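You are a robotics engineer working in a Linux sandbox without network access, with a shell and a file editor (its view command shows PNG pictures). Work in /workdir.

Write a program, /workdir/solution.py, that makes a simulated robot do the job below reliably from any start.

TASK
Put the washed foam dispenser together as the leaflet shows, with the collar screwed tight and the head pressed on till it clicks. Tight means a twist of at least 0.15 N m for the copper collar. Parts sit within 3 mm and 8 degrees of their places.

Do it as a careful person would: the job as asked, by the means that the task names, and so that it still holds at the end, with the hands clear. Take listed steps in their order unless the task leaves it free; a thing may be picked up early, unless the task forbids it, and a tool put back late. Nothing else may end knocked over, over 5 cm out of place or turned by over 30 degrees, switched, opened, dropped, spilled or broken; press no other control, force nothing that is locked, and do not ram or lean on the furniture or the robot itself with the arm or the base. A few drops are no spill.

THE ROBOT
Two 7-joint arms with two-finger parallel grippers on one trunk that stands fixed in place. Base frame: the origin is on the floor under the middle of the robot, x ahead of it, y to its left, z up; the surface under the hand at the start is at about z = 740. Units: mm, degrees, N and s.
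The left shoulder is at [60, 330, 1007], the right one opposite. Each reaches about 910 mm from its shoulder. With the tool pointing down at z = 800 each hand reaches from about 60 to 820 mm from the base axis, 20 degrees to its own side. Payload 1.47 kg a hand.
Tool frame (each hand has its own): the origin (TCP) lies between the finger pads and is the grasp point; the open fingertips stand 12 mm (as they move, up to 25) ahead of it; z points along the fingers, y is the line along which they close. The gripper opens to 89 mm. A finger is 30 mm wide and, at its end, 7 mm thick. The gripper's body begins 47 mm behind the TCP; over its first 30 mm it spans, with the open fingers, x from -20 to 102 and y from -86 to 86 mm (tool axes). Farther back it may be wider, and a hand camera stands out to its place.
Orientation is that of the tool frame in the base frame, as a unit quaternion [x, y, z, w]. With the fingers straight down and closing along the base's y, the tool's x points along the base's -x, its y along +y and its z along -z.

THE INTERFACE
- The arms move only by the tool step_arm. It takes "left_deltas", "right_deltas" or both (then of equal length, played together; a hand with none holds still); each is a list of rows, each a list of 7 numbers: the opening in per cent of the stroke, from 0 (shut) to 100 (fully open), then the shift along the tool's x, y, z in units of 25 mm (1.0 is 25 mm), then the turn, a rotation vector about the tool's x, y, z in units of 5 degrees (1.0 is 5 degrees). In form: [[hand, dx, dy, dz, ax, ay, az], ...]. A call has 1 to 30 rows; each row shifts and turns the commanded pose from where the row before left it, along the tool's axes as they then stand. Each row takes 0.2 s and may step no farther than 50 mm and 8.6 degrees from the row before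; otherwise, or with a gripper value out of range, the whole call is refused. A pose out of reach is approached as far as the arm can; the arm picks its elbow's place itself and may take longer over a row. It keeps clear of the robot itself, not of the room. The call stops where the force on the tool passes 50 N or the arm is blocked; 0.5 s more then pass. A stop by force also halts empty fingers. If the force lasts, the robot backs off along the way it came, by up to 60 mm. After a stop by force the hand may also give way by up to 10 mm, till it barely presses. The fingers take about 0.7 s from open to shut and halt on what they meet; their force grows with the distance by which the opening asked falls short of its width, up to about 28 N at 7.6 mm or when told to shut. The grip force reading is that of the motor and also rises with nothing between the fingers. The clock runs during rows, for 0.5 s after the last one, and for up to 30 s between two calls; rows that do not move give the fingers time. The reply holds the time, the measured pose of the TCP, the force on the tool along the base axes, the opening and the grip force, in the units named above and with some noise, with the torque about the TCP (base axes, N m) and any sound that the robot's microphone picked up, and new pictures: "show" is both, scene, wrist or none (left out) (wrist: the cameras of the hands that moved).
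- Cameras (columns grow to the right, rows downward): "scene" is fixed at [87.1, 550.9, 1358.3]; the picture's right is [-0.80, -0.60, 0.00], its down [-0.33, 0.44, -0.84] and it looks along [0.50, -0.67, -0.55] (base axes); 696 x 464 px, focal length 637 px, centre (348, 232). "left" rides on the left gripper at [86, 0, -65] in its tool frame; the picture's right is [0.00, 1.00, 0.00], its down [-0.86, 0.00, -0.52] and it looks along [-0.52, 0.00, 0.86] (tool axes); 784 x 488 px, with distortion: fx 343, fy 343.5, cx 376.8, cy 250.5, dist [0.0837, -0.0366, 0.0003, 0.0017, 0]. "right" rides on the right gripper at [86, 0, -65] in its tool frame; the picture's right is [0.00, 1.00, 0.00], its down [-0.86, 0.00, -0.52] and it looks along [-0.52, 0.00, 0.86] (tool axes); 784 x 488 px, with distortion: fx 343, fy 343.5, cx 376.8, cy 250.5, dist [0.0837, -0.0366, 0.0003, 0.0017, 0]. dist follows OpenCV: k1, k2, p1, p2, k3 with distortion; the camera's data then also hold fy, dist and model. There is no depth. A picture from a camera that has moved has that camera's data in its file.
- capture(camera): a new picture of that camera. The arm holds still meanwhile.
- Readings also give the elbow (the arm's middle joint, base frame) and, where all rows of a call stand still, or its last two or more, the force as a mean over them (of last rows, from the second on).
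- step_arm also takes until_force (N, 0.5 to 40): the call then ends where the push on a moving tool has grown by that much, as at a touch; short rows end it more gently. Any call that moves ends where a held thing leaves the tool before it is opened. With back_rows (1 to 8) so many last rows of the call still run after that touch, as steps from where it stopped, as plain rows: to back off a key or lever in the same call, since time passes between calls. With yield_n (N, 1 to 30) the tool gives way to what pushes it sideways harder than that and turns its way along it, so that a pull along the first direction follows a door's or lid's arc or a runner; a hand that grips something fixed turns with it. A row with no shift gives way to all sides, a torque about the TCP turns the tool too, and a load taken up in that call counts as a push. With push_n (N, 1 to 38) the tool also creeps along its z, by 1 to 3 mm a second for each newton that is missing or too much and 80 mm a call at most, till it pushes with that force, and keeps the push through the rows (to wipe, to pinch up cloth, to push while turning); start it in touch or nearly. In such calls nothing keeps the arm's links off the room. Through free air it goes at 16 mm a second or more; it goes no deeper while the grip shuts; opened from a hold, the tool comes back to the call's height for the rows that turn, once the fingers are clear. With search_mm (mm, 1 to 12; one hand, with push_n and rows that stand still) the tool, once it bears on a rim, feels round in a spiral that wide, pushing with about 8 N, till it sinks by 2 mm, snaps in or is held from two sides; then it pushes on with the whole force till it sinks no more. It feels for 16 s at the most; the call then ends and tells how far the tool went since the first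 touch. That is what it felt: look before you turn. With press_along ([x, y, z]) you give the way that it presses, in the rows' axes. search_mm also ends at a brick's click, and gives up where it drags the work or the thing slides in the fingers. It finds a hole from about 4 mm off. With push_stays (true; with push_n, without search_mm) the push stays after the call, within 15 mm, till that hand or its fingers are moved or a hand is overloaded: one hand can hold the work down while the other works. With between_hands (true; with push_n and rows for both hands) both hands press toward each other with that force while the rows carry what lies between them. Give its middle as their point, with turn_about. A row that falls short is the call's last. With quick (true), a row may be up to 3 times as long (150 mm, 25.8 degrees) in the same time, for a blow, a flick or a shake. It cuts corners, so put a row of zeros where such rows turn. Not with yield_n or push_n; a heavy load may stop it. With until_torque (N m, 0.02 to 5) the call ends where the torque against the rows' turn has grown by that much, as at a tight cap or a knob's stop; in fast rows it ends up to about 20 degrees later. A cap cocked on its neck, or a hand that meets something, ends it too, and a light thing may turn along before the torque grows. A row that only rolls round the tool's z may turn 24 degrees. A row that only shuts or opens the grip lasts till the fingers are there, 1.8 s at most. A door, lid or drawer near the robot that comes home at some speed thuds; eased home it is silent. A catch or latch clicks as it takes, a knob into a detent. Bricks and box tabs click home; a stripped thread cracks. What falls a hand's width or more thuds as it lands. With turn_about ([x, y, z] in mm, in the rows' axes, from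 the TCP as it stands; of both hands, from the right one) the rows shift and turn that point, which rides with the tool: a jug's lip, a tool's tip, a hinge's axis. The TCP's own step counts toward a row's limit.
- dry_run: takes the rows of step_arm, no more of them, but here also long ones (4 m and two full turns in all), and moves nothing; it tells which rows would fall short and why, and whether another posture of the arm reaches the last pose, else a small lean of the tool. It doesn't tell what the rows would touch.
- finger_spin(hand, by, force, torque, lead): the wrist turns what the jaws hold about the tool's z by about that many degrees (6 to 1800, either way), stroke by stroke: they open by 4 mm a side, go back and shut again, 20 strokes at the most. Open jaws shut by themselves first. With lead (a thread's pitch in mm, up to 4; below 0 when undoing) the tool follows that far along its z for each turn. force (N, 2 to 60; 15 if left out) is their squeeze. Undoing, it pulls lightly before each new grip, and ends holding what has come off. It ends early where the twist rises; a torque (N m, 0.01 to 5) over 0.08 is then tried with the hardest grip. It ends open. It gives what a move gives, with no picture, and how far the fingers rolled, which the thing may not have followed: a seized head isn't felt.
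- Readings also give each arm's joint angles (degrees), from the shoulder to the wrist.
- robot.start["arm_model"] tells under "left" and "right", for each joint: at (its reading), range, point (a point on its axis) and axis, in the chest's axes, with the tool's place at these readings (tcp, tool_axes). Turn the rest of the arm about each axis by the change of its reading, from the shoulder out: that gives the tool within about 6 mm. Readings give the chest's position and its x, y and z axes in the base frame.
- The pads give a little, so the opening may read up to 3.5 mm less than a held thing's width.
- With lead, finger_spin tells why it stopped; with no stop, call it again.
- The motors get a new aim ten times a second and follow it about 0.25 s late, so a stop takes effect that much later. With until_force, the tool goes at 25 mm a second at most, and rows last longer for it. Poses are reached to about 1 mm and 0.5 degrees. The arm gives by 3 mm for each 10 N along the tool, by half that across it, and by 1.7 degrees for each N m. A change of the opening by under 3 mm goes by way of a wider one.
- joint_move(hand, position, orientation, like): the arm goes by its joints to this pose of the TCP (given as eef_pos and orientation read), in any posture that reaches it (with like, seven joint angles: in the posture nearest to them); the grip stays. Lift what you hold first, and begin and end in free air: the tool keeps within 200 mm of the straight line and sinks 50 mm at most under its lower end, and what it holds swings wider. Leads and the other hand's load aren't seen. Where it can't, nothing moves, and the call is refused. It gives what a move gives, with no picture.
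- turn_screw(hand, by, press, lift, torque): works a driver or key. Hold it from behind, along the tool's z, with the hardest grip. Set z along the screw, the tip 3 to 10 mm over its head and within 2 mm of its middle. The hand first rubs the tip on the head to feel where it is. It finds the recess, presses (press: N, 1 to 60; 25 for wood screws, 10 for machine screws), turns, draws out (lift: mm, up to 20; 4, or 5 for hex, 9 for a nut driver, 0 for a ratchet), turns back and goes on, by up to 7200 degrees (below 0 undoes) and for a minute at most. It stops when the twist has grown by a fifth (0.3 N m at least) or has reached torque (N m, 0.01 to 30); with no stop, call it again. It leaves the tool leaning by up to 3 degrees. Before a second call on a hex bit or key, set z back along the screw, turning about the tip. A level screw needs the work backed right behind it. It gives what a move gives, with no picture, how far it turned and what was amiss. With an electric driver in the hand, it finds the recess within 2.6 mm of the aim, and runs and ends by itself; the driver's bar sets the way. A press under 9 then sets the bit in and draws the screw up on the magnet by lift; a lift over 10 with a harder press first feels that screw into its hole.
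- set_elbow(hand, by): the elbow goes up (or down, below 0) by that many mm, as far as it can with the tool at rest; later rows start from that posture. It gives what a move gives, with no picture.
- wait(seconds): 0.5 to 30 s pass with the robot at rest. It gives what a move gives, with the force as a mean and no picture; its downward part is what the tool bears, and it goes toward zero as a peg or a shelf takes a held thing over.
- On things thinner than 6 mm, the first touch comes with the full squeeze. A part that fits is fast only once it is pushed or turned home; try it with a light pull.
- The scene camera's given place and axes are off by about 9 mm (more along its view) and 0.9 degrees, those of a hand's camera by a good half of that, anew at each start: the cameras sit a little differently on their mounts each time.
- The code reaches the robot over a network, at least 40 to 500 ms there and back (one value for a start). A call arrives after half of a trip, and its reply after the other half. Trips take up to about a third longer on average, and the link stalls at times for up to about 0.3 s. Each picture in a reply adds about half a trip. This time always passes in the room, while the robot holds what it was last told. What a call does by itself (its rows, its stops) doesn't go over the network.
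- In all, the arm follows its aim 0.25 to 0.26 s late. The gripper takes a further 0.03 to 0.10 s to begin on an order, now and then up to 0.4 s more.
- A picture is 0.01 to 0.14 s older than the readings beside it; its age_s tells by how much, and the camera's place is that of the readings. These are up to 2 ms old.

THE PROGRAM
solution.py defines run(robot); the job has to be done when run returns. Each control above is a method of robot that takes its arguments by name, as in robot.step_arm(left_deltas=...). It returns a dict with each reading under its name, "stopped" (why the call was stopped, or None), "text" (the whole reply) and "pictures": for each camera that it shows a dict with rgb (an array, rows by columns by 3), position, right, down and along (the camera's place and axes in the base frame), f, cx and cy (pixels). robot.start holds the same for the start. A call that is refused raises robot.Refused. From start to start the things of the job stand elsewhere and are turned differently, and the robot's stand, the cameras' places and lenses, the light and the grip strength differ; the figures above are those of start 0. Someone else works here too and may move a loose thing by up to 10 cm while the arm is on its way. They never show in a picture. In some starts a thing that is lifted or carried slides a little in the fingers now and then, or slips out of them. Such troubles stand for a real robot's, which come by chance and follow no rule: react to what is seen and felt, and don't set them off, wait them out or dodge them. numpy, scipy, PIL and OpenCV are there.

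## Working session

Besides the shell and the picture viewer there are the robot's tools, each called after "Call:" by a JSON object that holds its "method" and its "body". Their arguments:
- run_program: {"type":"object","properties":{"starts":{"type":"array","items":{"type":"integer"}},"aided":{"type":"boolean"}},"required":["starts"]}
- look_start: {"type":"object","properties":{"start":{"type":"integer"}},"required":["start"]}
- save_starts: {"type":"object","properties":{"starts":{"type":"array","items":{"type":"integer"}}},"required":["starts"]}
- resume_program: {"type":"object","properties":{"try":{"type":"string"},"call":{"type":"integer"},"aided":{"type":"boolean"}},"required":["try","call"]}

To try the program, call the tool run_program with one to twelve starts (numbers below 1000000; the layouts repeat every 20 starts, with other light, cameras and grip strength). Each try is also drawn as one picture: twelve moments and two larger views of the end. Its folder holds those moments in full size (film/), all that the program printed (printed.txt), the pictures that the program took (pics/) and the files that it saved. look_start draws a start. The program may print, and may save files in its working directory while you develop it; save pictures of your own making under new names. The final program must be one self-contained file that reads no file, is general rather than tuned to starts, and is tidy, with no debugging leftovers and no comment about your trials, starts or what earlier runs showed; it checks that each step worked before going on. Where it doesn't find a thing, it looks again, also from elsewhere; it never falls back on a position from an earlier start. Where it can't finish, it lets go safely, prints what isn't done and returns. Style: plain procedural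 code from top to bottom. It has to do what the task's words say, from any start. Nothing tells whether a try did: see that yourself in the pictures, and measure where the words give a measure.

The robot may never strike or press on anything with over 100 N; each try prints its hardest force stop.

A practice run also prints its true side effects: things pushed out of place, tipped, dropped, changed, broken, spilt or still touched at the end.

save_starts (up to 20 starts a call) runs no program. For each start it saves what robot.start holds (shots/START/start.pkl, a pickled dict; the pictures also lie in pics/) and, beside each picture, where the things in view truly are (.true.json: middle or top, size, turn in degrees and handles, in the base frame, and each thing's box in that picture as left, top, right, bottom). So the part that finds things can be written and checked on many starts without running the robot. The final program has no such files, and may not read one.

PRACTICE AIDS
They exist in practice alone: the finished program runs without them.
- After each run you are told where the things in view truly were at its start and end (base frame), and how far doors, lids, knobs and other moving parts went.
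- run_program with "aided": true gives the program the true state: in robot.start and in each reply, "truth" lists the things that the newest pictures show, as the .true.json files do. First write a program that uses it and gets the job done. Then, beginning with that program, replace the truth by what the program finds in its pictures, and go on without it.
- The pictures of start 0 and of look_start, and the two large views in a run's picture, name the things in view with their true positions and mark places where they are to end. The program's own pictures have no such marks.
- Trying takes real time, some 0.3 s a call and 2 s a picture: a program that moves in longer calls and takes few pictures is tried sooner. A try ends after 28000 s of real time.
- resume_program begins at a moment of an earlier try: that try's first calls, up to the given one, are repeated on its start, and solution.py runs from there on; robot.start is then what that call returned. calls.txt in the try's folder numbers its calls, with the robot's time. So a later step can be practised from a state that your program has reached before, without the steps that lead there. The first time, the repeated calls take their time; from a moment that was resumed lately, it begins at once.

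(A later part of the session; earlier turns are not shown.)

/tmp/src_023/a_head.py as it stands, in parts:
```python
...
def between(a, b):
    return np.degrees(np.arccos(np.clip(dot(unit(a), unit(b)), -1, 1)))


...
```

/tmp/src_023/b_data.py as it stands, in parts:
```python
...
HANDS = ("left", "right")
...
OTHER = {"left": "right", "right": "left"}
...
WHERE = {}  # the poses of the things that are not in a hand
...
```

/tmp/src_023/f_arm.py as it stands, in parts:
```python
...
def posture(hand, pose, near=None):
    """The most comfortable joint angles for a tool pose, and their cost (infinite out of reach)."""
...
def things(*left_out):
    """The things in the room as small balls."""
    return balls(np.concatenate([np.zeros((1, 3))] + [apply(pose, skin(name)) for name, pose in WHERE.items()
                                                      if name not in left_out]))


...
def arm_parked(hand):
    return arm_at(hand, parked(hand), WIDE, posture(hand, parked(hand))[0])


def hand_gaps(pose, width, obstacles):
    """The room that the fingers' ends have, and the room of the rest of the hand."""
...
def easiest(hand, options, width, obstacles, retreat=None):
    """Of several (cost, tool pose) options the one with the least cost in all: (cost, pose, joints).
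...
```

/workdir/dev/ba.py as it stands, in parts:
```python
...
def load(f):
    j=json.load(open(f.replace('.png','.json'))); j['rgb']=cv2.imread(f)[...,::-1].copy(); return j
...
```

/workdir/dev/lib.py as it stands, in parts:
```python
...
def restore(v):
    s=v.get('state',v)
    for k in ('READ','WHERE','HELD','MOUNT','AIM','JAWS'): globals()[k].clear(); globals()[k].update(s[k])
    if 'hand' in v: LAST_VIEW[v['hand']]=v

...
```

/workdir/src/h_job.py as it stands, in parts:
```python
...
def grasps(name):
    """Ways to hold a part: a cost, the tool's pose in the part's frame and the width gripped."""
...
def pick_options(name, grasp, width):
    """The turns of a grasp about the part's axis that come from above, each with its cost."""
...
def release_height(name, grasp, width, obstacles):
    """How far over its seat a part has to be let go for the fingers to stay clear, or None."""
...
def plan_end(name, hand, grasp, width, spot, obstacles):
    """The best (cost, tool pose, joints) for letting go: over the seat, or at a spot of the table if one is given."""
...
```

```bash
cd /workdir; cat src/b_data.py; cat dev/debug.py
```

```text
# ------------------------------------------------------------------ the things and the robot


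def lathe(*outline):
    """The corners of a convex turned piece, from (radius, height) pairs."""
    return np.concatenate([ring(radius, height) for radius, height in outline])


def tube(radius, low, high):
    return lathe((radius, low), (radius, high))


# Each thing is a list of convex pieces.
PIECES = {
    "leaflet": [grid((-1, 1), (-210, 210), (0, 300))],
    "mat": [grid((-80, 80), (-130, 130), (0, 5))],
    "stands": [grid((-44, -26), (96, 114), (5, 15)), grid((-39, -31), (54, 62), (5, 20)), grid((-43, -27), (4, 20), (5, 13)),
               grid((37, 53), (56, 62), (5, 26)), grid((26, 64), (-38, -12), (5, 8))],
    "bottle": [lathe((28.5, 0), (30, 3), (30, 94), (27.8, 99), (24.3, 103), (19, 106)),
               lathe((19.7, 106), (19.8, 123), (18.6, 125))],
    "barrel": [tube(3.2, 0, 52), lathe((3.2, 52), (9, 55.3), (9, 81)), lathe((9, 81), (15.8, 86), (15.8, 110)),
               tube(19.5, 110, 118)],
    "rod": [tube(5.8, 0, 10), lathe((3.8, 10), (3.8, 63), (3, 64.8), (1, 66))],
    "piston": [tube(13, 0, 10), tube(8, 10, 47)],
    "screen": [tube(5.3, 0, 22)],
    "collar": [lathe((23.4, 0), (23.4, 22), (22.9, 23.5), (21.6, 25)), tube(10.6, 25, 33)],
    "head": [tube(10.9, 0, 22.3), lathe((15, 22.3), (15, 32.7), (13.6, 34)), grid((12, 37.3), (-4.8, 4.8), (25, 32))],
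    "spring": [tube(6.1, 0, 36)],
}
# Circles that show on end faces: radius, height and the way that the face looks.
RIMS = {
    "leaflet": [], "mat": [], "rod": [], "spring": [],
    "bottle": [(17.3, 124.7, 1)],
    "barrel": [(19.5, 118, 1), (13.7, 118, 1), (19.5, 110, -1)],
    "piston": [(8, 47, 1), (6, 47, 1), (13, 10, 1), (13, 0, -1)],
    "screen": [(4.3, 22, 1)],
    "collar": [(10.6, 33, 1), (8.5, 33, 1), (22.7, 24, 1), (21, 0, -1), (23.4, 0.5, -1)],
    "head": [],
}

# The ways a thing can come to rest: the tilt of its axis and its turn about that axis.
RESTS = {
    "mat": [(0, 0)], "bottle": [(0, 0)], "barrel": [(87, 0)], "rod": [(0, 0), (92, 0)],
    "piston": [(0, 0), (98, 0), (180, 0)], "screen": [(0, 0), (90, 0)],
    "collar": [(0, 0), (90, 0), (145, 0), (180, 0)], "head": [(0, 0), (79, 75), (79, -75), (180, 0)],
    "spring": [(0, 0), (90, 0)],
}
# Where a part can be gripped: the height that the pads reach to, its width there, and whether the
# fingers come from its top (180) or from its foot (0).
GRIPS = {
    "barrel": [(107, 38.4, 180)], "rod": [(53, 8, 180)], "spring": [(23, 12.4, 180)],
    "piston": [(29, 16, 180), (14, 26, 0)], "screen": [(13.5, 10.5, 180)],
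    "collar": [(9, 47.3, 180), (17, 47.3, 0)], "head": [(20, 30.5, 180), (-10, 21.8, 180), (16, 21.8, 0)],
}
# Heights over the bottle's foot: of a part's foot once it is seated, and of what it has to pass over
# on its way there. The third figure is how far it may be left to slide home by itself.
SEATS = {
    "barrel": (15, 125, 18), "rod": (72, 133, 25), "spring": (82, 138, 40), "piston": (118, 138, 2),
    "screen": (150.5, 165, 7), "collar": (120, 173, 1), "head": (160.5, 173, 1),
}
# What each part is lined up with.
HOSTS = {
    "barrel": ["bottle"], "rod": ["barrel"], "spring": ["barrel"], "piston": ["barrel"], "screen": ["piston"],
    "collar": ["barrel", "bottle"], "head": ["piston"],
}
ALIKE_AT_BOTH_ENDS = ("spring", "screen")
TABLE = 740
MAT_HALF, MAT_THICK = np.array([80, 130]), 5

HANDS = ("left", "right")
SIDE = {"left": 1, "right": -1}
OTHER = {"left": "right", "right": "left"}
WIDE = 88.7

READ = {}  # the newest readings
HEARD = []  # the sounds heard so far
AIM = {}  # each hand's commanded pose
JAWS = {}  # each hand's commanded opening
HELD = {}  # what a hand holds, and that thing's pose in the tool frame
MOUNT = {}  # how each camera sits, against its given place
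CAST = {}  # each camera's colour cast
LAST_VIEW = {}  # each camera's newest picture
TRIED = []  # the tool poses in which parts were to be picked up
WHERE = {}  # the poses of the things that are not in a hand


def tool(hand):
    pose = shift(READ[hand + "_eef_pos"])
    pose[:3, :3] = Rotation.from_quat(READ[hand + "_orientation"]).as_matrix()
    return pose


def opening(hand):
    return READ[hand + "_gripper_width"]


def fingertip(width):
    """How far the fingertips stand ahead of the TCP; they swing on 55 mm links."""
    return np.sqrt(55 ** 2 - (width / 2 - 9) ** 2) - 30


def hand_boxes(width):
    """The hand as boxes (low corner, high corner) in the tool frame; the first two are the fingertips."""
    gap, tip = width / 2, fingertip(width)
    finger = [[(-15, gap, tip - 19), (15, gap + 6.5, tip)], [(-15, gap, tip - 58), (15, gap + 12, tip - 19)],
              [(-19, gap + 3, tip - 70), (19, gap + 28, tip - 36)], [(-20, gap + 3, -85), (20, 66 + gap * 0.45, tip - 58)]]
    pairs = [np.sort(np.array(box) * (1, side, 1), axis=0) for box in finger for side in (1, -1)]
    body = [[(-20, -33, -77), (36, 33, -47)], [(-35, -62, -150), (38, 62, -70)],
            [(-56, -19, -122), (-35, 19, -77)], [(-48, -45, -250), (48, 45, -145)],
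            [(62, -24, -77), (103, 24, -47)], [(62, -24, -118), (128, 24, -77)], [(30, -12, -175), (100, 12, -90)]]
    return np.array(pairs + body, float)




# ================= dev only
import time, pickle, traceback, sys
np.set_printoptions(suppress=True, legacy='1.25', precision=1, linewidth=200)
_N = {'stoneware dispenser':'bottle','pump barrel':'barrel','valve rod':'rod','pump spring':'spring','pump piston':'piston','foam screen':'screen','copper collar':'collar','foamer head':'head','small silicone mat':'mat','foam dispenser leaflet':'leaflet'}
_T, _LOG, _C = {}, [], [0]
class _Spy:
    def __init__(s, robot): s.r = robot; s.start = robot.start; s.Refused = robot.Refused
    def __getattr__(s, k):
        def call(**kw):
            try: r = getattr(s.r, k)(**kw)
            except s.Refused as e: print('REFUSED', k, np.array(kw.get('position', 0)), str(e)[:250]); raise
            _C[0] += 1
            h = kw.get('hand') or kw.get('camera') or ('left' if 'left_deltas' in kw else 'right')
            ch = ''
            for t in r.get('truth') or []:
                n = _N.get(t['name'], t['name']); v = (*[int(c) for c in t['centre']], t['tilt'], int(t['yaw']) if n in ('collar', 'bottle', 'head') or t['tilt'] > 45 else '')
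                if _T.get(n) != v: ch += ' %s%s' % (n, str(v).replace(' ', '').replace(",''", ''))
                _T[n] = v
            f = sys._getframe(1); st = []
            while f and len(st) < 2: st += [x for x in [f.f_code.co_name] if x not in ('play', 'g', 'swing_to', '<genexpr>', 'try_travel', 'travel', 'glide')]; f = f.f_back
            if k == 'capture':
                _LOG.append((_C[0], h, dict(READ={a: b for a, b in READ.items() if a not in ('pictures', 'truth')}, WHERE=dict(WHERE), HELD=dict(HELD), MOUNT=dict(MOUNT), AIM=dict(AIM), JAWS=dict(JAWS), T=dict(_T), pos=r['pictures'][h]['position'])))
                print('  #%d pic %s' % (_C[0], h[0]), ch)
            else:
                ex = [l.replace('the force on the tool changed by as much as was asked', 'FORCE').split('; the commanded')[0][:170] for l in r['text'].split('\n') if l and not l.startswith(('left_', 'right_', 'time_s', 'chest', 'left joints', 'right joints'))]
                print('  #%d t%.0f %s %s' % (_C[0], r['time_s'], '<'.join(x for x in st if x not in ('play', 'g', 'swing_to', '<genexpr>', 'try_travel')), h[0]), np.array(r[h+'_eef_pos']), 'F', np.array(r[h+'_ft_force']), 'T', r['left_torque'][2], r['right_torque'][2], 'w', r[h+'_gripper_width'], *ex, '|' + ch if ch else '', flush=True)
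            return r
        return call
def _fmt(v):
    if isinstance(v, np.ndarray) and v.shape == (4, 4): return '<%s z%s>' % (v[:3, 3], (v[:3, 2]*57.3))
    if isinstance(v, dict): return '' if 'rgb' in v else '{' + ' '.join('%s:%s' % (a, _fmt(b)) for a, b in v.items() if 'joints' not in a) + '}'
    if isinstance(v, (tuple, list)): return '(' + ' '.join(_fmt(x) for x in v).strip() + ')'
    if isinstance(v, (float, np.floating)): return '%.2f' % v
    return '' if isinstance(v, _Spy) else str(v)
def _wrap(name, after=None):
    f = globals()[name]
    def g(*a, **k):
        r = f(*a, **k); print(name.upper(), _fmt([x for x in a if not isinstance(x, (dict, list))]), '->', _fmt(r), after(*a) if after else '', flush=True); return r
    globals()[name] = g
for _n in ('find', 'plan', 'slid', 'pick_up', 'insert', 'plan_screwing', 'on_bottle', 'follow_bottle', 'lower', 'coil_seen', 'tighten', 'press_head'): _wrap(_n)
_wrap('measure_held', lambda h, *a: _fmt(HELD[h][1]) + ' at ' + _fmt(held_pose(h)))
_run = run
def run(robot):
    out = sys.stdout; sys.stdout = open('debug.txt', 'w')
    try: _run(_Spy(robot))
    except Exception: print(traceback.format_exc())
    _LOG.append((-1, 'left', dict(READ={a: b for a, b in READ.items() if a not in ('pictures', 'truth')}, WHERE=dict(WHERE), HELD=dict(HELD), MOUNT=dict(MOUNT), AIM=dict(AIM), JAWS=dict(JAWS), T=dict(_T))))
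    sys.stdout.close(); sys.stdout = out
    pickle.dump(_LOG, open('log.pkl', 'wb'))
    print(open('debug.txt').read().strip().split('\n')[-1][:200]); print('END', READ['time_s'], 'cpu', round(time.process_time()), 'MB', __import__('resource').getrusage(0).ru_maxrss // 1024)
```

```bash
cd /workdir; cat dev/lib.py; cat src/f_arm.py
```

```text
import glob,json,pickle,os,sys,time
for _f in sorted(glob.glob('/workdir/src/*.py')): exec(compile(open(_f).read(),_f,'exec'))
MOUNT.update({h:np.eye(4) for h in HANDS})
np.set_printoptions(suppress=True,precision=2,linewidth=200)
NOM=np.eye(4); NOM[:3,:3]=np.array([[0,1,0],[-.8551,0,-.5185],[-.5185,0,.8551]]).T; NOM[:3,3]=[86,0,-65.2]
NAMES={'stoneware dispenser':'bottle','pump barrel':'barrel','valve rod':'rod','pump spring':'spring','pump piston':'piston','foam screen':'screen','copper collar':'collar','foamer head':'head','small silicone mat':'mat','foam dispenser leaflet':'leaflet'}
def setread(h,T,w):
    READ[h+'_eef_pos']=T[:3,3]; READ[h+'_orientation']=Rotation.from_matrix(T[:3,:3]).as_quat(); READ[h+'_gripper_width']=w
def loadview(f,w=88.7):
    j=json.load(open(f.replace('.png','.json'))); j['rgb']=cv2.imread(f)[...,::-1].copy()
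    h='left' if 'left' in f else 'right'
    HELD.clear()
    for k in HANDS: setread(k,shift([0,0,3000]),w)
    v=make_view(h,j); v['hands'][h]=(v['given']@inverse(NOM),w); v['file']=f
    return v
def loadrun(d):
    return [loadview(f) for f in sorted(glob.glob(d+'/pics/*.png')) if 'scene' not in f]
def survey_truth(d):
    T={}
    for r in pickle.load(open(d+'/log.pkl','rb')):
        for t in (r['truth'] if isinstance(r,dict) else r): T[NAMES.get(t['name'],t['name'])]=t
    return T
SURV=sorted(glob.glob('/workdir/runs/01[01]_*'))
def calibrated(d):
    V=loadrun(d); c='/workdir/dev/cache/'+os.path.basename(d)+'.pkl'
    if not os.path.exists(c):
        os.makedirs('/workdir/dev/cache',exist_ok=True)
        for h in HANDS: MOUNT[h]=np.eye(4)
        P=calibrate(V[:10]); pickle.dump((dict(MOUNT),P),open(c,'wb'))
    m,P=pickle.load(open(c,'rb')); MOUNT.update(m); balance(V[:10])
    return V,P
def six(T): return np.r_[T[:3,3],np.degrees(Rotation.from_matrix(T[:3,:3]).as_rotvec())]
def H(name): return bounds(name)[:,1,2].max()
def true_pose(name,t):
    c=np.array(t['centre'],float)
    if name=='barrel' and t['tilt']>80: return shift(c)@turn(Z*(t['yaw']-90))@turn(X*90)@shift(-Z*59)
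    if name=='mat': return shift([c[0],c[1],740])@turn(Z*(t['yaw']+90))
    if t['tilt']>1: return None
    T=shift([c[0],c[1],t["foot_top_z"][0]])@turn(Z*(t["yaw"]+180))
    return T@shift(-X*11) if name=='head' else T
def crop(v,name,pose,size=160,pad=1.25,draw=True,label=''):
    px=project(v,apply(pose,np.concatenate(PIECES[name]))); c=(px.min(0)+px.max(0))/2; r=max((px.max(0)-px.min(0)).max()/2*pad,14); s=size/2/r
    M=np.array([[s,0,size/2-s*c[0]],[0,s,size/2-s*c[1]]])
    im=cv2.warpAffine(v['rgb'][...,::-1],M,(size,size),flags=cv2.INTER_CUBIC)
    if draw:
        p,n=outline(name,pose,v)
        for q in (project(v,p)-c)*s+size/2:
            x,y=int(round(q[0])),int(round(q[1]))
            if 0<=x<size and 0<=y<size: im[y,x]=(255,0,255) if name in('screen','mat','barrel') else (0,255,0)
    if label: cv2.putText(im,label,(2,11),0,.36,(0,255,255),1)
    return im
def sheet(ims,cols,f='v/a.png'):
    ims=list(ims)
    while len(ims)%cols: ims.append(ims[0]*0)
    cv2.imwrite(f,np.vstack([np.hstack(ims[i:i+cols]) for i in range(0,len(ims),cols)]))

def truth_all(d):
    """fitted poses started from the truth (cached)"""
    V,P=calibrated(d); c='/workdir/dev/cache/W_'+os.path.basename(d)+'.pkl'
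    if not os.path.exists(c):
        T=survey_truth(d if '002_' not in d else '/workdir/runs/011_start20'); WHERE.clear(); W={}
        for n in PIECES:
            t=dict(T[n])
            if t['tilt']<20: t['tilt']=0
            p=true_pose(n,t)
            if p is not None: W[n]=fit(n,p,V,(2,2,3,7,7,5*(n in('head','mat'))))[0] if n in('collar','piston','head') else fit(n,p,V,(1,1,1,1,1,0))[0]
        pickle.dump(W,open(c,'wb'))
    return V,P,pickle.load(open(c,'rb'))

def loadlog(d):
    """views of a try with the program's state at each; restore(v) puts that state back"""
    L=pickle.load(open(d+'/log.pkl','rb')); fs=[f for f in sorted(glob.glob(d+'/pics/*.png')) if 'scene' not in f]; V=[]
    for f in fs:
        v=loadview(f); n=int(os.path.basename(f).split('_')[0]); v['n']=n
        V.append(v)
    balance(V[:10]); rest=[v for v in V if v['n']>0]
    for v,(c,h,s) in zip(rest,L):
        v['state']=s; v['call']=c; restore(v); v['hands']={k:(tool(k),opening(k)) for k in HANDS}; v['held']={n:AIM[k]@w for k,(n,w) in HELD.items()}
    for v in V: v.setdefault('call',0)
    return V,L
def restore(v):
    s=v.get('state',v)
    for k in ('READ','WHERE','HELD','MOUNT','AIM','JAWS'): globals()[k].clear(); globals()[k].update(s[k])
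    if 'hand' in v: LAST_VIEW[v['hand']]=v

def drawhand(v,P,w,im=None):
    im=v['rgb'][...,::-1].copy() if im is None else im
    for b in hand_boxes(w):
        c=grid(*b.T)
        for i in range(8):
            for k in (1,2,4):
                if not i&k:
                    q=project(v,apply(P,np.linspace(c[i],c[i|k],8))); cv2.polylines(im,[np.int32(q*16)],False,(0,255,0),1,cv2.LINE_AA,4)
    return im

def tpose(v,n):
    """upright true pose of a part at a logged view"""
    t=v['state']['T'][n]
    if n=='bottle': return shift([t[0],t[1],740])
    T=shift([t[0],t[1],t[2]-H(n)/2])
    return T@turn(Z*(t[4]+180))@shift(-X*11) if n=='head' else T
# ------------------------------------------------------------------ the arms' reach and room

UPPER, UPPER_SET, FORE, FORE_SET, WRIST_SET, WRIST_TO_TOOL = 293, 52.5, 342.5, 77.5, 76, 247
# The joints' ranges; the wrist is only ever bent one way, which keeps it over the tool.
LIMITS = np.array([[-175, -116, -175, -3, -175, 8, -175], [175, 118, 175, 181, 175, 178, 175]])


def shoulder(hand):
    return np.array([60, 330 * SIDE[hand], 1007.0])


def mirror(hand):
    return np.array([-SIDE[hand], 1] * 3 + [-SIDE[hand]])


def joints_now(hand):
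    return np.array(READ[hand + "_joint angles"], float)


def pointing(place, yaw, pitch=0):
    """A tool pose with the camera's side toward yaw; the fingers point down, or lean that way by pitch."""
    return shift(place) @ turn(Z * yaw) @ turn(-Y * pitch) @ turn(X * 180)


def parked(hand):
    return pointing((240, 520 * SIDE[hand], 1060), 60 * SIDE[hand])


def skeleton(hand, joints):
    """The tool's pose at these joint angles, and the arm as balls (middle and radius)."""
    q = joints * mirror(hand)
    elbow = shift(shoulder(hand)) @ turn(Z * q[0]) @ turn(Y * q[1]) @ turn(Z * q[2]) @ shift([UPPER_SET, 0, UPPER])
    wrist = elbow @ turn(Y * q[3]) @ shift([-FORE_SET, 0, FORE])
    flange = wrist @ turn(Z * q[4]) @ turn(Y * q[5]) @ shift([-WRIST_SET, 0, 0])
    middles = np.r_[np.linspace(shoulder(hand), elbow[:3, 3], 4), apply(wrist, grid([0], [0], range(-300, 1, 60))),
                    apply(flange, [[0, 0, 0]])]
    return flange @ shift(Z * WRIST_TO_TOOL) @ turn(Z * (q[6] + 180)), np.c_[middles, [60] * 9 + [72, 55]]


def posture(hand, pose, near=None):
    """The most comfortable joint angles for a tool pose, and their cost (infinite out of reach)."""
    roll = np.tile(np.radians(np.arange(-174.0, 175)), 2)
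    branch = np.repeat([1, -1], len(roll) // 2)
    out = np.outer(np.cos(roll), pose[:3, 0]) - np.outer(np.sin(roll), pose[:3, 1])
    hinge = np.cross(out, pose[:3, 2])
    span = pose[:3, 3] - WRIST_TO_TOOL * pose[:3, 2] - WRIST_SET * out - shoulder(hand)
    far, ahead = length(span), unit(span)
    up = unit(Z - ahead * ahead[:, 2:])
    across = np.cross(up, ahead)
    a, b = np.hypot(UPPER, UPPER_SET), np.hypot(FORE, FORE_SET)
    with np.errstate(invalid="ignore", divide="ignore"):
        rise = np.arccos((a * a + far * far - b * b) / (2 * a * far)) + np.arctan2(UPPER_SET, UPPER)
        dip = np.arccos((b * b + far * far - a * a) / (2 * b * far)) + np.arctan2(FORE_SET, FORE)
        c, s = dot(hinge, up), dot(hinge, across)
        swivel = np.arctan2(s, c) + branch * np.arccos(dot(hinge, ahead) / np.tan(dip) / np.hypot(c, s))
    bend = up * np.c_[np.cos(swivel)] + across * np.c_[np.sin(swivel)]
    upper = ahead * np.c_[np.cos(rise)] + bend * np.c_[np.sin(rise)]
    fore = ahead * np.c_[np.cos(dip)] - bend * np.c_[np.sin(dip)]
    knee, pivot = np.cross(bend, ahead), unit(np.cross(Z, upper))
    pivot *= np.c_[np.sign(dot(pivot, knee))]

    def angle(u, v, axis):
        return np.arctan2(dot(np.cross(u, v), axis), dot(u, v))

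    q = mirror(hand) * np.degrees(np.c_[angle(Y, pivot, Z), angle(Z, upper, pivot), angle(pivot, knee, upper), rise + dip,
                                        angle(knee, hinge, fore), angle(fore, pose[:3, 2], hinge), roll])
    room = np.minimum(q - LIMITS[0], LIMITS[1] - q).min(1)
    cost = ((wrap(np.degrees(swivel)) / 25) ** 2 + short(room, 30, 10) + short(-far, -610, 15)
            + (q[:, 4] / 120) ** 2 + (q[:, 2] / 60) ** 2)
    cost[~np.isfinite(cost) | (room < 5) | (far > 640)] = np.inf
    best = np.argmin(cost if near is None else cost + np.nansum(((q - near) / 30) ** 2, axis=1))
    return q[best], cost[best]


def short(value, wanted, scale):
    """A cost for falling short of a wanted value."""
    return (np.maximum(0, wanted - value) / scale) ** 2


def balls(points, radius=0):
    return np.c_[points, np.full(len(points), radius)]


def things(*left_out):
    """The things in the room as small balls."""
    return balls(np.concatenate([np.zeros((1, 3))] + [apply(pose, skin(name)) for name, pose in WHERE.items()
                                                      if name not in left_out]))


def arm_at(hand, pose, width, joints):
    """An arm with its column, hand and load as balls."""
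    points = [grid(*(np.linspace(a, b, int((b - a) / 14) + 2) for a, b in box.T)) for box in hand_boxes(width)]
    if hand in HELD:
        points.append(apply(HELD[hand][1], skin(HELD[hand][0])))
    column = balls(shoulder(hand) - grid([0], [0], (0, 90, 180)), 125)
    return np.r_[balls(apply(pose, np.concatenate(points))), skeleton(hand, joints)[1], column]


def arm_now(hand):
    return arm_at(hand, tool(hand), opening(hand), joints_now(hand))


def arm_parked(hand):
    return arm_at(hand, parked(hand), WIDE, posture(hand, parked(hand))[0])


def hand_gaps(pose, width, obstacles):
    """The room that the fingers' ends have, and the room of the rest of the hand."""
    boxes, local = hand_boxes(width), apply(inverse(pose), obstacles[:, :3])
    close = np.all(abs(local - (39, 0, -112)) < obstacles[:, 3:] + (130, 125, 180), axis=1)
    centres, halves = boxes.mean(1), np.ptp(boxes, axis=1) / 2
    outside = abs(local[close, None] - centres) - halves
    gaps = (length(np.maximum(outside, 0)) + np.minimum(outside.max(2), 0) - obstacles[close, 3:]).min(0, initial=40)
    gaps = np.minimum(gaps, apply(pose, centres)[:, 2] - halves @ abs(pose[2, :3]) - TABLE)
    return gaps[:4].min(), gaps[4:].min()


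def ball_gap(own, obstacles):
    close = obstacles[np.all((obstacles > own.min(0) - 190) & (obstacles < own.max(0) + 190), axis=1)]
    gaps = (cdist(own[:, :3], close[:, :3]) - close[:, 3]).min(1, initial=200)
    return (np.minimum(gaps, own[:, 2] - TABLE) - own[:, 3]).min()


def crowding(hand, pose, width, joints, obstacles):
    """A cost for coming close to obstacles; infinite where something would touch."""
    ends, rest = hand_gaps(pose, width, obstacles)
    arm = ball_gap(skeleton(hand, joints)[1], obstacles)
    if ends < 0.5 or rest < 3 or arm < 5:
        return np.inf
    return short(ends, 5, 3) + short(rest, 22, 9) + short(arm, 50, 20)


def easiest(hand, options, width, obstacles, retreat=None):
    """Of several (cost, tool pose) options the one with the least cost in all: (cost, pose, joints).

    The hand must also be free to shift from there by retreat.
    """
    rated = [(cost + effort, pose, joints) for cost, pose in options for joints, effort in [posture(hand, pose)]]
    best = (np.inf, None, None)
    for cost, pose, joints in sorted(rated, key=lambda option: option[0]):
        if cost >= best[0]:
            break
        cost += crowding(hand, pose, width, joints, obstacles)
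        if retreat is not None and cost < best[0]:
            above = shift(retreat) @ pose
            raised, effort = posture(hand, above, joints)
            smooth = effort < np.inf and abs(raised - joints).max() < 45
            cost += (effort + crowding(hand, above, width, raised, obstacles)) / 3 if smooth else np.inf
        if cost < best[0]:
            best = (cost, pose, joints)
    return best


def room_at(hand, joints, obstacles):
    """The least room that the arm, its hand and its load have in a posture."""
    pose, arm = skeleton(hand, joints)
    if hand in HELD:
        arm = np.r_[arm, balls(apply(pose @ HELD[hand][1], skin(HELD[hand][0])[::9]))]
    return min(*hand_gaps(pose, opening(hand), obstacles), ball_gap(arm, obstacles))


def path_clear(hand, start, end, obstacles, enough, caution):
    """Whether there is enough room between two postures, and caution mm more for each degree away from both."""
    for joints in np.linspace(start, end, int(abs(end - start).max() / 4) + 4)[1:-1]:
        extra = caution * min(abs(joints - start).max(), abs(joints - end).max(), 45)
        if room_at(hand, joints, obstacles + (0, 0, 0, extra)) < enough:
            return False
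    return True


def swings_wide(hand, start, end):
    """Whether the tool leaves the straight line by much between two stops (pose and joints)."""
    line = np.linspace(start[0][:3, 3], end[0][:3, 3])
    places = np.array([skeleton(hand, joints)[0][:3, 3] for joints in np.linspace(start[1], end[1], 12)])
    return cdist(places, line).min(1).max() > 150 or places[:, 2].min() < line[:, 2].min() - 30


def route(hand, goal, joints, barred):
    """Stops (pose and joints) on a clear way to a goal; barred holds pairs of places not to move between.

    A load is kept over the table where that can be done.
    """
    obstacles = np.r_[things(), arm_now(OTHER[hand])]
    stops = [(tool(hand), joints_now(hand)), (goal, joints), (parked(hand), posture(hand, parked(hand))[0])]
    for pose, near in stops[:2]:
        home, away = (unit(v[:3, 3] * (1, 1, 0)) for v in (parked(hand) - pose, pose - tool(OTHER[hand])))
        for step in (Z * 70, Z * 150 + home * 40, -90 * pose[:3, 2], home * 130 + Z * 40, away * 110 + Z * 40,
                     away * 200 + Z * 110, home * 250 + Z * 110, Z * 90 - X * 120):
            moved, cost = posture(hand, shift(step) @ pose, near)
            if cost < np.inf:
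                stops.append((shift(step) @ pose, moved))
    places, postures = np.array([pose[:3, 3] for pose, _ in stops]), np.array([angles for _, angles in stops])
    own_room = min(room_at(hand, end, obstacles) for end in postures[:2])
    for wanted, caution in ((22, 1), (15, 0.5), (8, 0.2), (3, 0)):
        enough = min(wanted, own_room - 1)
        times, cleared = 1 + cdist(postures, postures, "chebyshev") / 80 + cdist(places, places) / 200, set()
        times[:, places[:, 0] < 300] += 5 * (hand in HELD)
        for a, b in barred:
            times[np.ix_(length(places - a) < 15, length(places - b) < 15)] = 0
        while True:
            before = shortest_path(times, return_predecessors=True, indices=0)[1]
            way = [1]
            while way[0] > 0:
                way.insert(0, before[way[0]])
            if way[0] < 0:
                break
            for a, b in set(zip(way, way[1:])) - cleared:
                if not path_clear(hand, postures[a], postures[b], obstacles, enough, caution):
                    times[a, b] = 0
                    break
                cleared.add((a, b))
            else:
                return [stops[stop] for stop in way]
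    return []
```

```bash
cd /workdir; cat src/g_move.py; ls dev
```

```text
# ------------------------------------------------------------------ moving and looking


def row(hand, step=np.eye(4)):
    spin = Rotation.from_matrix(step[:3, :3]).as_rotvec(degrees=True)
    return [float(value) for value in (np.clip(100 * JAWS[hand] / WIDE, 0, 100), *step[:3, 3] / 25, *spin / 5)]


def reached(hand, pose):
    off = tool(hand) - pose
    return length(off[:3, 3]) < 5 and abs(off[:3, :3]).max() < 0.05


def play(robot, hand, rows, goal, **options):
    """Runs rows that are to end at goal; tells whether they did."""
    READ.update(robot.step_arm(**{hand + "_deltas": rows}, **options))
    HEARD.extend(line for line in READ["text"].splitlines() if line.startswith("heard"))
    arrived = not READ["stopped"] and reached(hand, goal)
    AIM[hand] = goal if arrived else tool(hand)
    return arrived


def glide(robot, hand, goal, stride=25, **options):
    """Moves the tool in a straight line and lets it settle; tells whether it got there."""
    start = AIM[hand]
    way = (goal - start)[:3, 3]
    spin = Rotation.from_matrix(start[:3, :3].T @ goal[:3, :3]).as_rotvec(degrees=True)
    count = min(28, int(max(length(way) / stride, length(spin) / 7)) + 1)
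    poses = [shift(way * share) @ start @ turn(spin * share) for share in np.linspace(0, 1, count + 1)]
    rows = [row(hand, inverse(a) @ b) for a, b in zip(poses, poses[1:])]
    if play(robot, hand, rows + [row(hand)] * 2, goal, **options):
        return True
    if "on the row's line" in READ["text"]:
        share = np.clip(dot((tool(hand) - start)[:3, 3], way) / max(dot(way, way), 1e-6), 0, 1)
        AIM[hand] = shift(way * share) @ start @ turn(spin * share)
    return False


def lift(robot, hand, by, **options):
    return glide(robot, hand, shift(Z * by) @ AIM[hand], **options)


def set_jaws(robot, hand, width):
    if width != JAWS[hand]:
        JAWS[hand] = width
        play(robot, hand, [row(hand)] * 2, AIM[hand])


def swing_to(robot, hand, pose, joints):
    """Moves an arm by its joints; tells whether it got there."""
    with contextlib.suppress(robot.Refused):
        READ.update(robot.joint_move(hand=hand, position=pose[:3, 3].tolist(), like=joints.tolist(),
                                     orientation=Rotation.from_matrix(pose[:3, :3]).as_quat().tolist()))
    AIM[hand] = pose if reached(hand, pose) else tool(hand)
    return reached(hand, pose)


def swing_between(robot, hand, start, end, refusals=2):
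    """Moves an arm between two stops, in halves where it would swing wide or is refused; tells whether it got there."""
    if not swings_wide(hand, start, end):
        if swing_to(robot, hand, *end):
            return True
        refusals -= 1
    halfway = (start[1] + end[1]) / 2
    stops = (start, (skeleton(hand, halfway)[0], halfway), end)
    return (refusals >= 0 and reached(hand, start[0])
            and all(swing_between(robot, hand, *half, refusals) for half in itertools.pairwise(stops)))


def try_travel(robot, hand, goal, near=None):
    """Takes a hand through free air to a pose, in the posture nearest to the given one; tells whether it got there."""
    (joints, cost), barred = posture(hand, goal, near), []
    while not np.allclose(goal, AIM[hand], atol=0.01):
        stops = cost < np.inf and len(barred) < 4 and route(hand, goal, joints, barred)
        if not stops:
            return False
        for start, end in itertools.pairwise(stops):
            if not swing_between(robot, hand, start, end):
                barred.append((start[0][:3, 3], end[0][:3, 3]))
                break
    return True


def travel(robot, hand, goal, near=None):
    if not try_travel(robot, hand, goal, near):
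        raise RuntimeError(f"the {hand} arm has no clear way")


def park(robot, hand):
    """Takes a hand out to its side; where the other one is in its way, that one goes first."""
    if not try_travel(robot, hand, parked(hand)):
        for side in (OTHER[hand], hand):
            travel(robot, side, parked(side))


def look(robot, hand):
    LAST_VIEW[hand] = make_view(hand, robot.capture(camera=hand)["pictures"][hand])
    return LAST_VIEW[hand]


def look_at(robot, hand, points, name, seen=(), elevation=35, distance=200, keep_off=()):
    """Takes a picture of some points of a thing, from a side that the pictures seen so far don't cover."""
    centre, old = points.mean(0), LAST_VIEW[hand]
    lens = inverse(old["hands"][hand][0]) @ old["given"]
    options = []
    for side, up, far, roll in itertools.product(range(0, 360, 20), (-12, 0, 15), (0, 50, 120), (0, 90, 180, 270)):
        eye = shift(centre) @ turn(Z * side) @ turn(Y * (90 - elevation - up)) @ shift(Z * (distance + far))
        pose = eye @ turn(X * 180) @ turn(Z * roll) @ inverse(lens)
        if pose[2, 2] < -0.3:
            trial = dict(old, given=pose @ lens, held={},
                         hands={OTHER[hand]: (tool(OTHER[hand]), opening(OTHER[hand]))})
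            apart = min([abs(wrap(side - bearing(view["given"][:3, 3] - centre))) for view in seen], default=90)
            cost = 12 * (1 - visible(trial, points, others(name)).mean()) + short(min(apart, 190 - apart), 70, 22)
            if "leaflet" in WHERE:
                backdrop = points + 6 * (points - eye[:3, 3])
                cost += 1.5 * covered(eye[:3, 3], backdrop, "leaflet", WHERE["leaflet"]).mean()
            options.append((cost + far / 50 + abs(up) / 25 + length((pose - tool(hand))[:3, 3]) / 400, pose))
    obstacles = np.vstack([things(), arm_now(OTHER[hand]), *keep_off])
    for margin in (12, 12, 12, 3):
        _, pose, joints = easiest(hand, options, WIDE, obstacles + (0, 0, 0, margin))
        options = [option for option in options if option[1] is not pose]
        if pose is not None and try_travel(robot, hand, pose, joints):
            set_jaws(robot, hand, WIDE)
            return look(robot, hand)
    raise RuntimeError(f"the {hand} camera can't get a view of the {name}")


def survey(robot, aside=0):
    """Pictures of the whole table by the free hands, each from four places."""
    views = []
    for hand in [hand for hand in HANDS if hand not in HELD]:
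        park(robot, OTHER[hand])
        for x, y, yaw, pitch in ((450, 30, -80, 10), (470, 150, 0, 20), (450, 230, 80, 5), (350, 250, 135, -5)):
            if try_travel(robot, hand, pointing((x - abs(aside) / 2, (y + aside) * SIDE[hand], 1040), yaw * SIDE[hand], pitch)):
                set_jaws(robot, hand, WIDE)
                views.append(look(robot, hand))
    return views


ba.py
base0.py
build.sh
cache
cal.py
coil.py
debug.py
dims.py
dims2.py
ends.py
ev2.py
ev2p.py
exp.py
headtone.py
hov.py
kin.py
lg.sh
lib.py
mock.py
mont.py
sq.sh
story.py
sub.py
summ.py
t.py
teval.py
tfind.py
tfirst.py
tplan.py
tslid.py
zerr.py
```

```bash
cd /workdir; cat dev/tplan.py; cat > /tmp/t102.py <<'E'
exec(open('/workdir/dev/lib.py').read())
L=pickle.load(open('runs/023_start102/log.pkl','rb'))
restore(L[-1][2])
name='piston'
print({k:np.round(v[:3,3]) for k,v in WHERE.items()})
obstacles = {hand: np.r_[things(name), arm_parked(OTHER[hand])] for hand in HANDS}
for cost,grasp,width in sorted(grasps(name),key=lambda o:o[0]):
    if width!=16: continue
    opts=list(pick_options(name,grasp,width))
    if not opts: continue
    s=''
    for hand in HANDS:
        e,pick,j=easiest(hand,opts,width+7,obstacles[hand],Z*60)
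        s+=' | %s gaps %s post %.1f easiest %.1f rel %s end %.1f'%(hand[0],np.round(hand_gaps(opts[0][1],width+7,obstacles[hand]),1),min(posture(hand,p)[1] for _,p in opts),e,release_height(name,grasp,width,obstacles[hand]),plan_end(name,hand,grasp,width,None,obstacles[hand])[0])
    print('%.1f'%cost,np.round(grasp[:3,3],1),round(between(grasp[:3,2],-Z)),len(opts),s)
E
export OMP_NUM_THREADS=1 OPENBLAS_NUM_THREADS=1; python3 /tmp/t102.py
```

```text
exec(open('/workdir/dev/lib.py').read())
for d in SURV[int(sys.argv[1])::2]:
    V,P=calibrated(d); c='/workdir/dev/cache/F_'+os.path.basename(d)+'.pkl'; WHERE.clear()
    if not os.path.exists(c):
        find_leaflet(P,V); locate(list(RESTS),V); level_cameras()
        WHERE["stands"] = WHERE["mat"] @ turn(Z * 180 * (apply(inverse(WHERE["mat"]), WHERE["rod"][:3, 3])[1] < 0))
        pickle.dump(dict(WHERE),open(c,'wb'))
    WHERE.update(pickle.load(open(c,'rb'))); s=d[-7:]; t=time.time()
    for n in SEATS:
        w=plan(n)
        if w['cost']>25: w=plan(n,free_spots(n)[0]); s+=' RELAY'
        s+=' %s %.1f'%(n[:3],w['cost'])
        if 'hand' in w: s+='%s%d'%(w['hand'][0],round(np.degrees(np.arctan2(w['grasp'][2,0],-w['grasp'][2,2]))))+'n'*int(w['gape']-w['width']<10)
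        WHERE[n]=seat(n)
    print(s,'t',round(time.time()-t),flush=True)
{'leaflet': array([575.,  94., 744.]), 'mat': array([397., -72., 740.]), 'bottle': array([466., 133., 740.]), 'screen': array([501., -78., 740.]), 'collar': array([302., 107., 740.]), 'head': array([276., -26., 740.]), 'stands': array([397., -72., 740.]), 'barrel': array([466., 133., 755.]), 'rod': array([466., 133., 812.]), 'spring': array([466., 133., 822.]), 'piston': array([347., 201., 754.])}
1.0 [-17.7   0.   46.7] 45 1  | l gaps [ -1.8 -29.6] post 0.0 easiest inf rel 0 end 0.1 | r gaps [ -1.8 -29.6] post 0.4 easiest inf rel 0 end 0.2
1.0 [17.7  0.  46.7] 45 1  | l gaps [ -1.8 -22.8] post 1.7 easiest inf rel 0 end 0.0 | r gaps [ -1.8 -22.8] post 0.4 easiest inf rel 0 end 0.2
1.4 [-21.2   0.   43.1] 45 1  | l gaps [  2.2 -25.6] post 0.0 easiest inf rel 2 end 0.2 | r gaps [  2.2 -25.6] post 0.4 easiest inf rel 2 end 0.2
1.4 [21.2  0.  43.1] 45 1  | l gaps [  2.2 -22.8] post 1.7 easiest inf rel 2 end 0.1 | r gaps [  2.2 -22.8] post 0.4 easiest inf rel 2 end 0.2
1.5 [-20.5   0.   43.3] 55 1  | l gaps [ -0.  -22.8] post 0.0 easiest inf rel 0 end 0.1 | r gaps [ -0.  -22.8] post 0.3 easiest inf rel 0 end 0.2
1.5 [20.5  0.  43.3] 55 1  | l gaps [ -0.  -22.8] post 1.5 easiest inf rel None end inf | r gaps [ -0.  -22.8] post 0.3 easiest inf rel None end inf
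1.6 [-13.4   0.   50.9] 45 1  | l gaps [ -6.6 -34.4] post 0.0 easiest inf rel 0 end 0.1 | r gaps [ -6.6 -34.4] post 0.4 easiest inf rel 0 end 0.2
1.6 [13.4  0.  50.9] 45 1  | l gaps [ -6.6 -22.5] post 1.7 easiest inf rel 0 end 0.0 | r gaps [ -6.6 -22.5] post 0.4 easiest inf rel 0 end 0.2
1.9 [-23.3   0.   39.2] 55 1  | l gaps [  3.4 -22.4] post 0.0 easiest inf rel None end inf | r gaps [  3.4 -22.4] post 0.3 easiest inf rel None end inf
1.9 [23.3  0.  39.2] 55 1  | l gaps [  3.4 -22.3] post 1.5 easiest inf rel None end inf | r gaps [  3.4 -22.3] post 0.3 easiest inf rel None end inf
2.0 [-23.3   0.   41. ] 45 1  | l gaps [  4.6 -23.3] post 0.0 easiest inf rel None end inf | r gaps [  4.6 -23.3] post 0.4 easiest inf rel None end inf
2.0 [23.3  0.  41. ] 45 1  | l gaps [  4.6 -22.8] post 1.7 easiest inf rel None end inf | r gaps [  4.6 -22.8] post 0.4 easiest inf rel None end inf
2.1 [-17.    0.   48.2] 55 1  | l gaps [ -4.1 -22.8] post 0.0 easiest inf rel 0 end 0.1 | r gaps [ -4.1 -22.8] post 0.3 easiest inf rel 0 end 0.2
2.1 [17.   0.  48.2] 55 1  | l gaps [ -4.1 -22.8] post 1.5 easiest inf rel None end inf | r gaps [ -4.1 -22.8] post 0.3 easiest inf rel None end inf
2.5 [-25.1   0.   36.8] 55 1  | l gaps [  5.4 -22.3] post 0.0 easiest inf rel None end inf | r gaps [  5.4 -22.3] post 0.3 easiest inf rel None end inf
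2.5 [25.1  0.  36.8] 55 1  | l gaps [  5.4 -21.1] post 1.5 easiest inf rel None end inf | r gaps [  5.4 -21.1] post 0.3 easiest inf rel None end inf
2.7 [-25.1   0.   39.2] 45 1  | l gaps [  6.5 -22.8] post 0.0 easiest inf rel None end inf | r gaps [  6.5 -22.8] post 0.4 easiest inf rel None end inf
2.7 [25.1  0.  39.2] 45 1  | l gaps [  6.5 -22.8] post 1.7 easiest inf rel None end inf | r gaps [  6.5 -22.8] post 0.4 easiest inf rel None end inf
3.2 [-26.5   0.   34.7] 55 1  | l gaps [  7.1 -21.6] post 0.0 easiest inf rel None end inf | r gaps [  7.1 -21.6] post 0.3 easiest inf rel None end inf
3.2 [26.5  0.  34.7] 55 1  | l gaps [  7.1 -21.1] post 1.5 easiest inf rel None end inf | r gaps [  7.1 -21.1] post 0.3 easiest inf rel None end inf
4.0 [-16.   0.  44.] 90 1  | l gaps [-2.7 -2.8] post 0.3 easiest inf rel 0 end 0.4 | r gaps [-2.7 -2.8] post 0.0 easiest inf rel 0 end 1.4
4.0 [-19.   0.  44.] 90 1  | l gaps [ 0.2 -2.5] post 0.2 easiest inf rel 0 end 0.3 | r gaps [ 0.2 -2.5] post 0.0 easiest inf rel 0 end 1.3
4.0 [16.  0. 44.] 90 1  | l gaps [-2.7 -0.5] post 0.6 easiest inf rel None end inf | r gaps [-2.7 -0.5] post 0.0 easiest inf rel None end inf
4.0 [19.  0. 44.] 90 1  | l gaps [ 0.2 -0.3] post 0.6 easiest inf rel None end inf | r gaps [ 0.2 -0.3] post 0.0 easiest inf rel None end inf
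4.7 [-21.5   0.   44. ] 90 1  | l gaps [ 2.7 -2.3] post 0.2 easiest inf rel 0 end 0.2 | r gaps [ 2.7 -2.3] post 0.0 easiest inf rel 0 end 1.3
4.7 [21.5  0.  44. ] 90 1  | l gaps [ 2.7 -0.3] post 0.6 easiest inf rel None end inf | r gaps [ 2.7 -0.3] post 0.0 easiest inf rel None end inf
5.8 [-23.   0.  44.] 90 1  | l gaps [ 4.2 -1.1] post 0.2 easiest inf rel 0 end 0.2 | r gaps [ 4.2 -1.1] post 0.0 easiest inf rel 0 end 1.3
5.8 [23.  0. 44.] 90 1  | l gaps [ 4.2 -0.3] post 0.7 easiest inf rel None end inf | r gaps [ 4.2 -0.3] post 0.0 easiest inf rel None end inf
```

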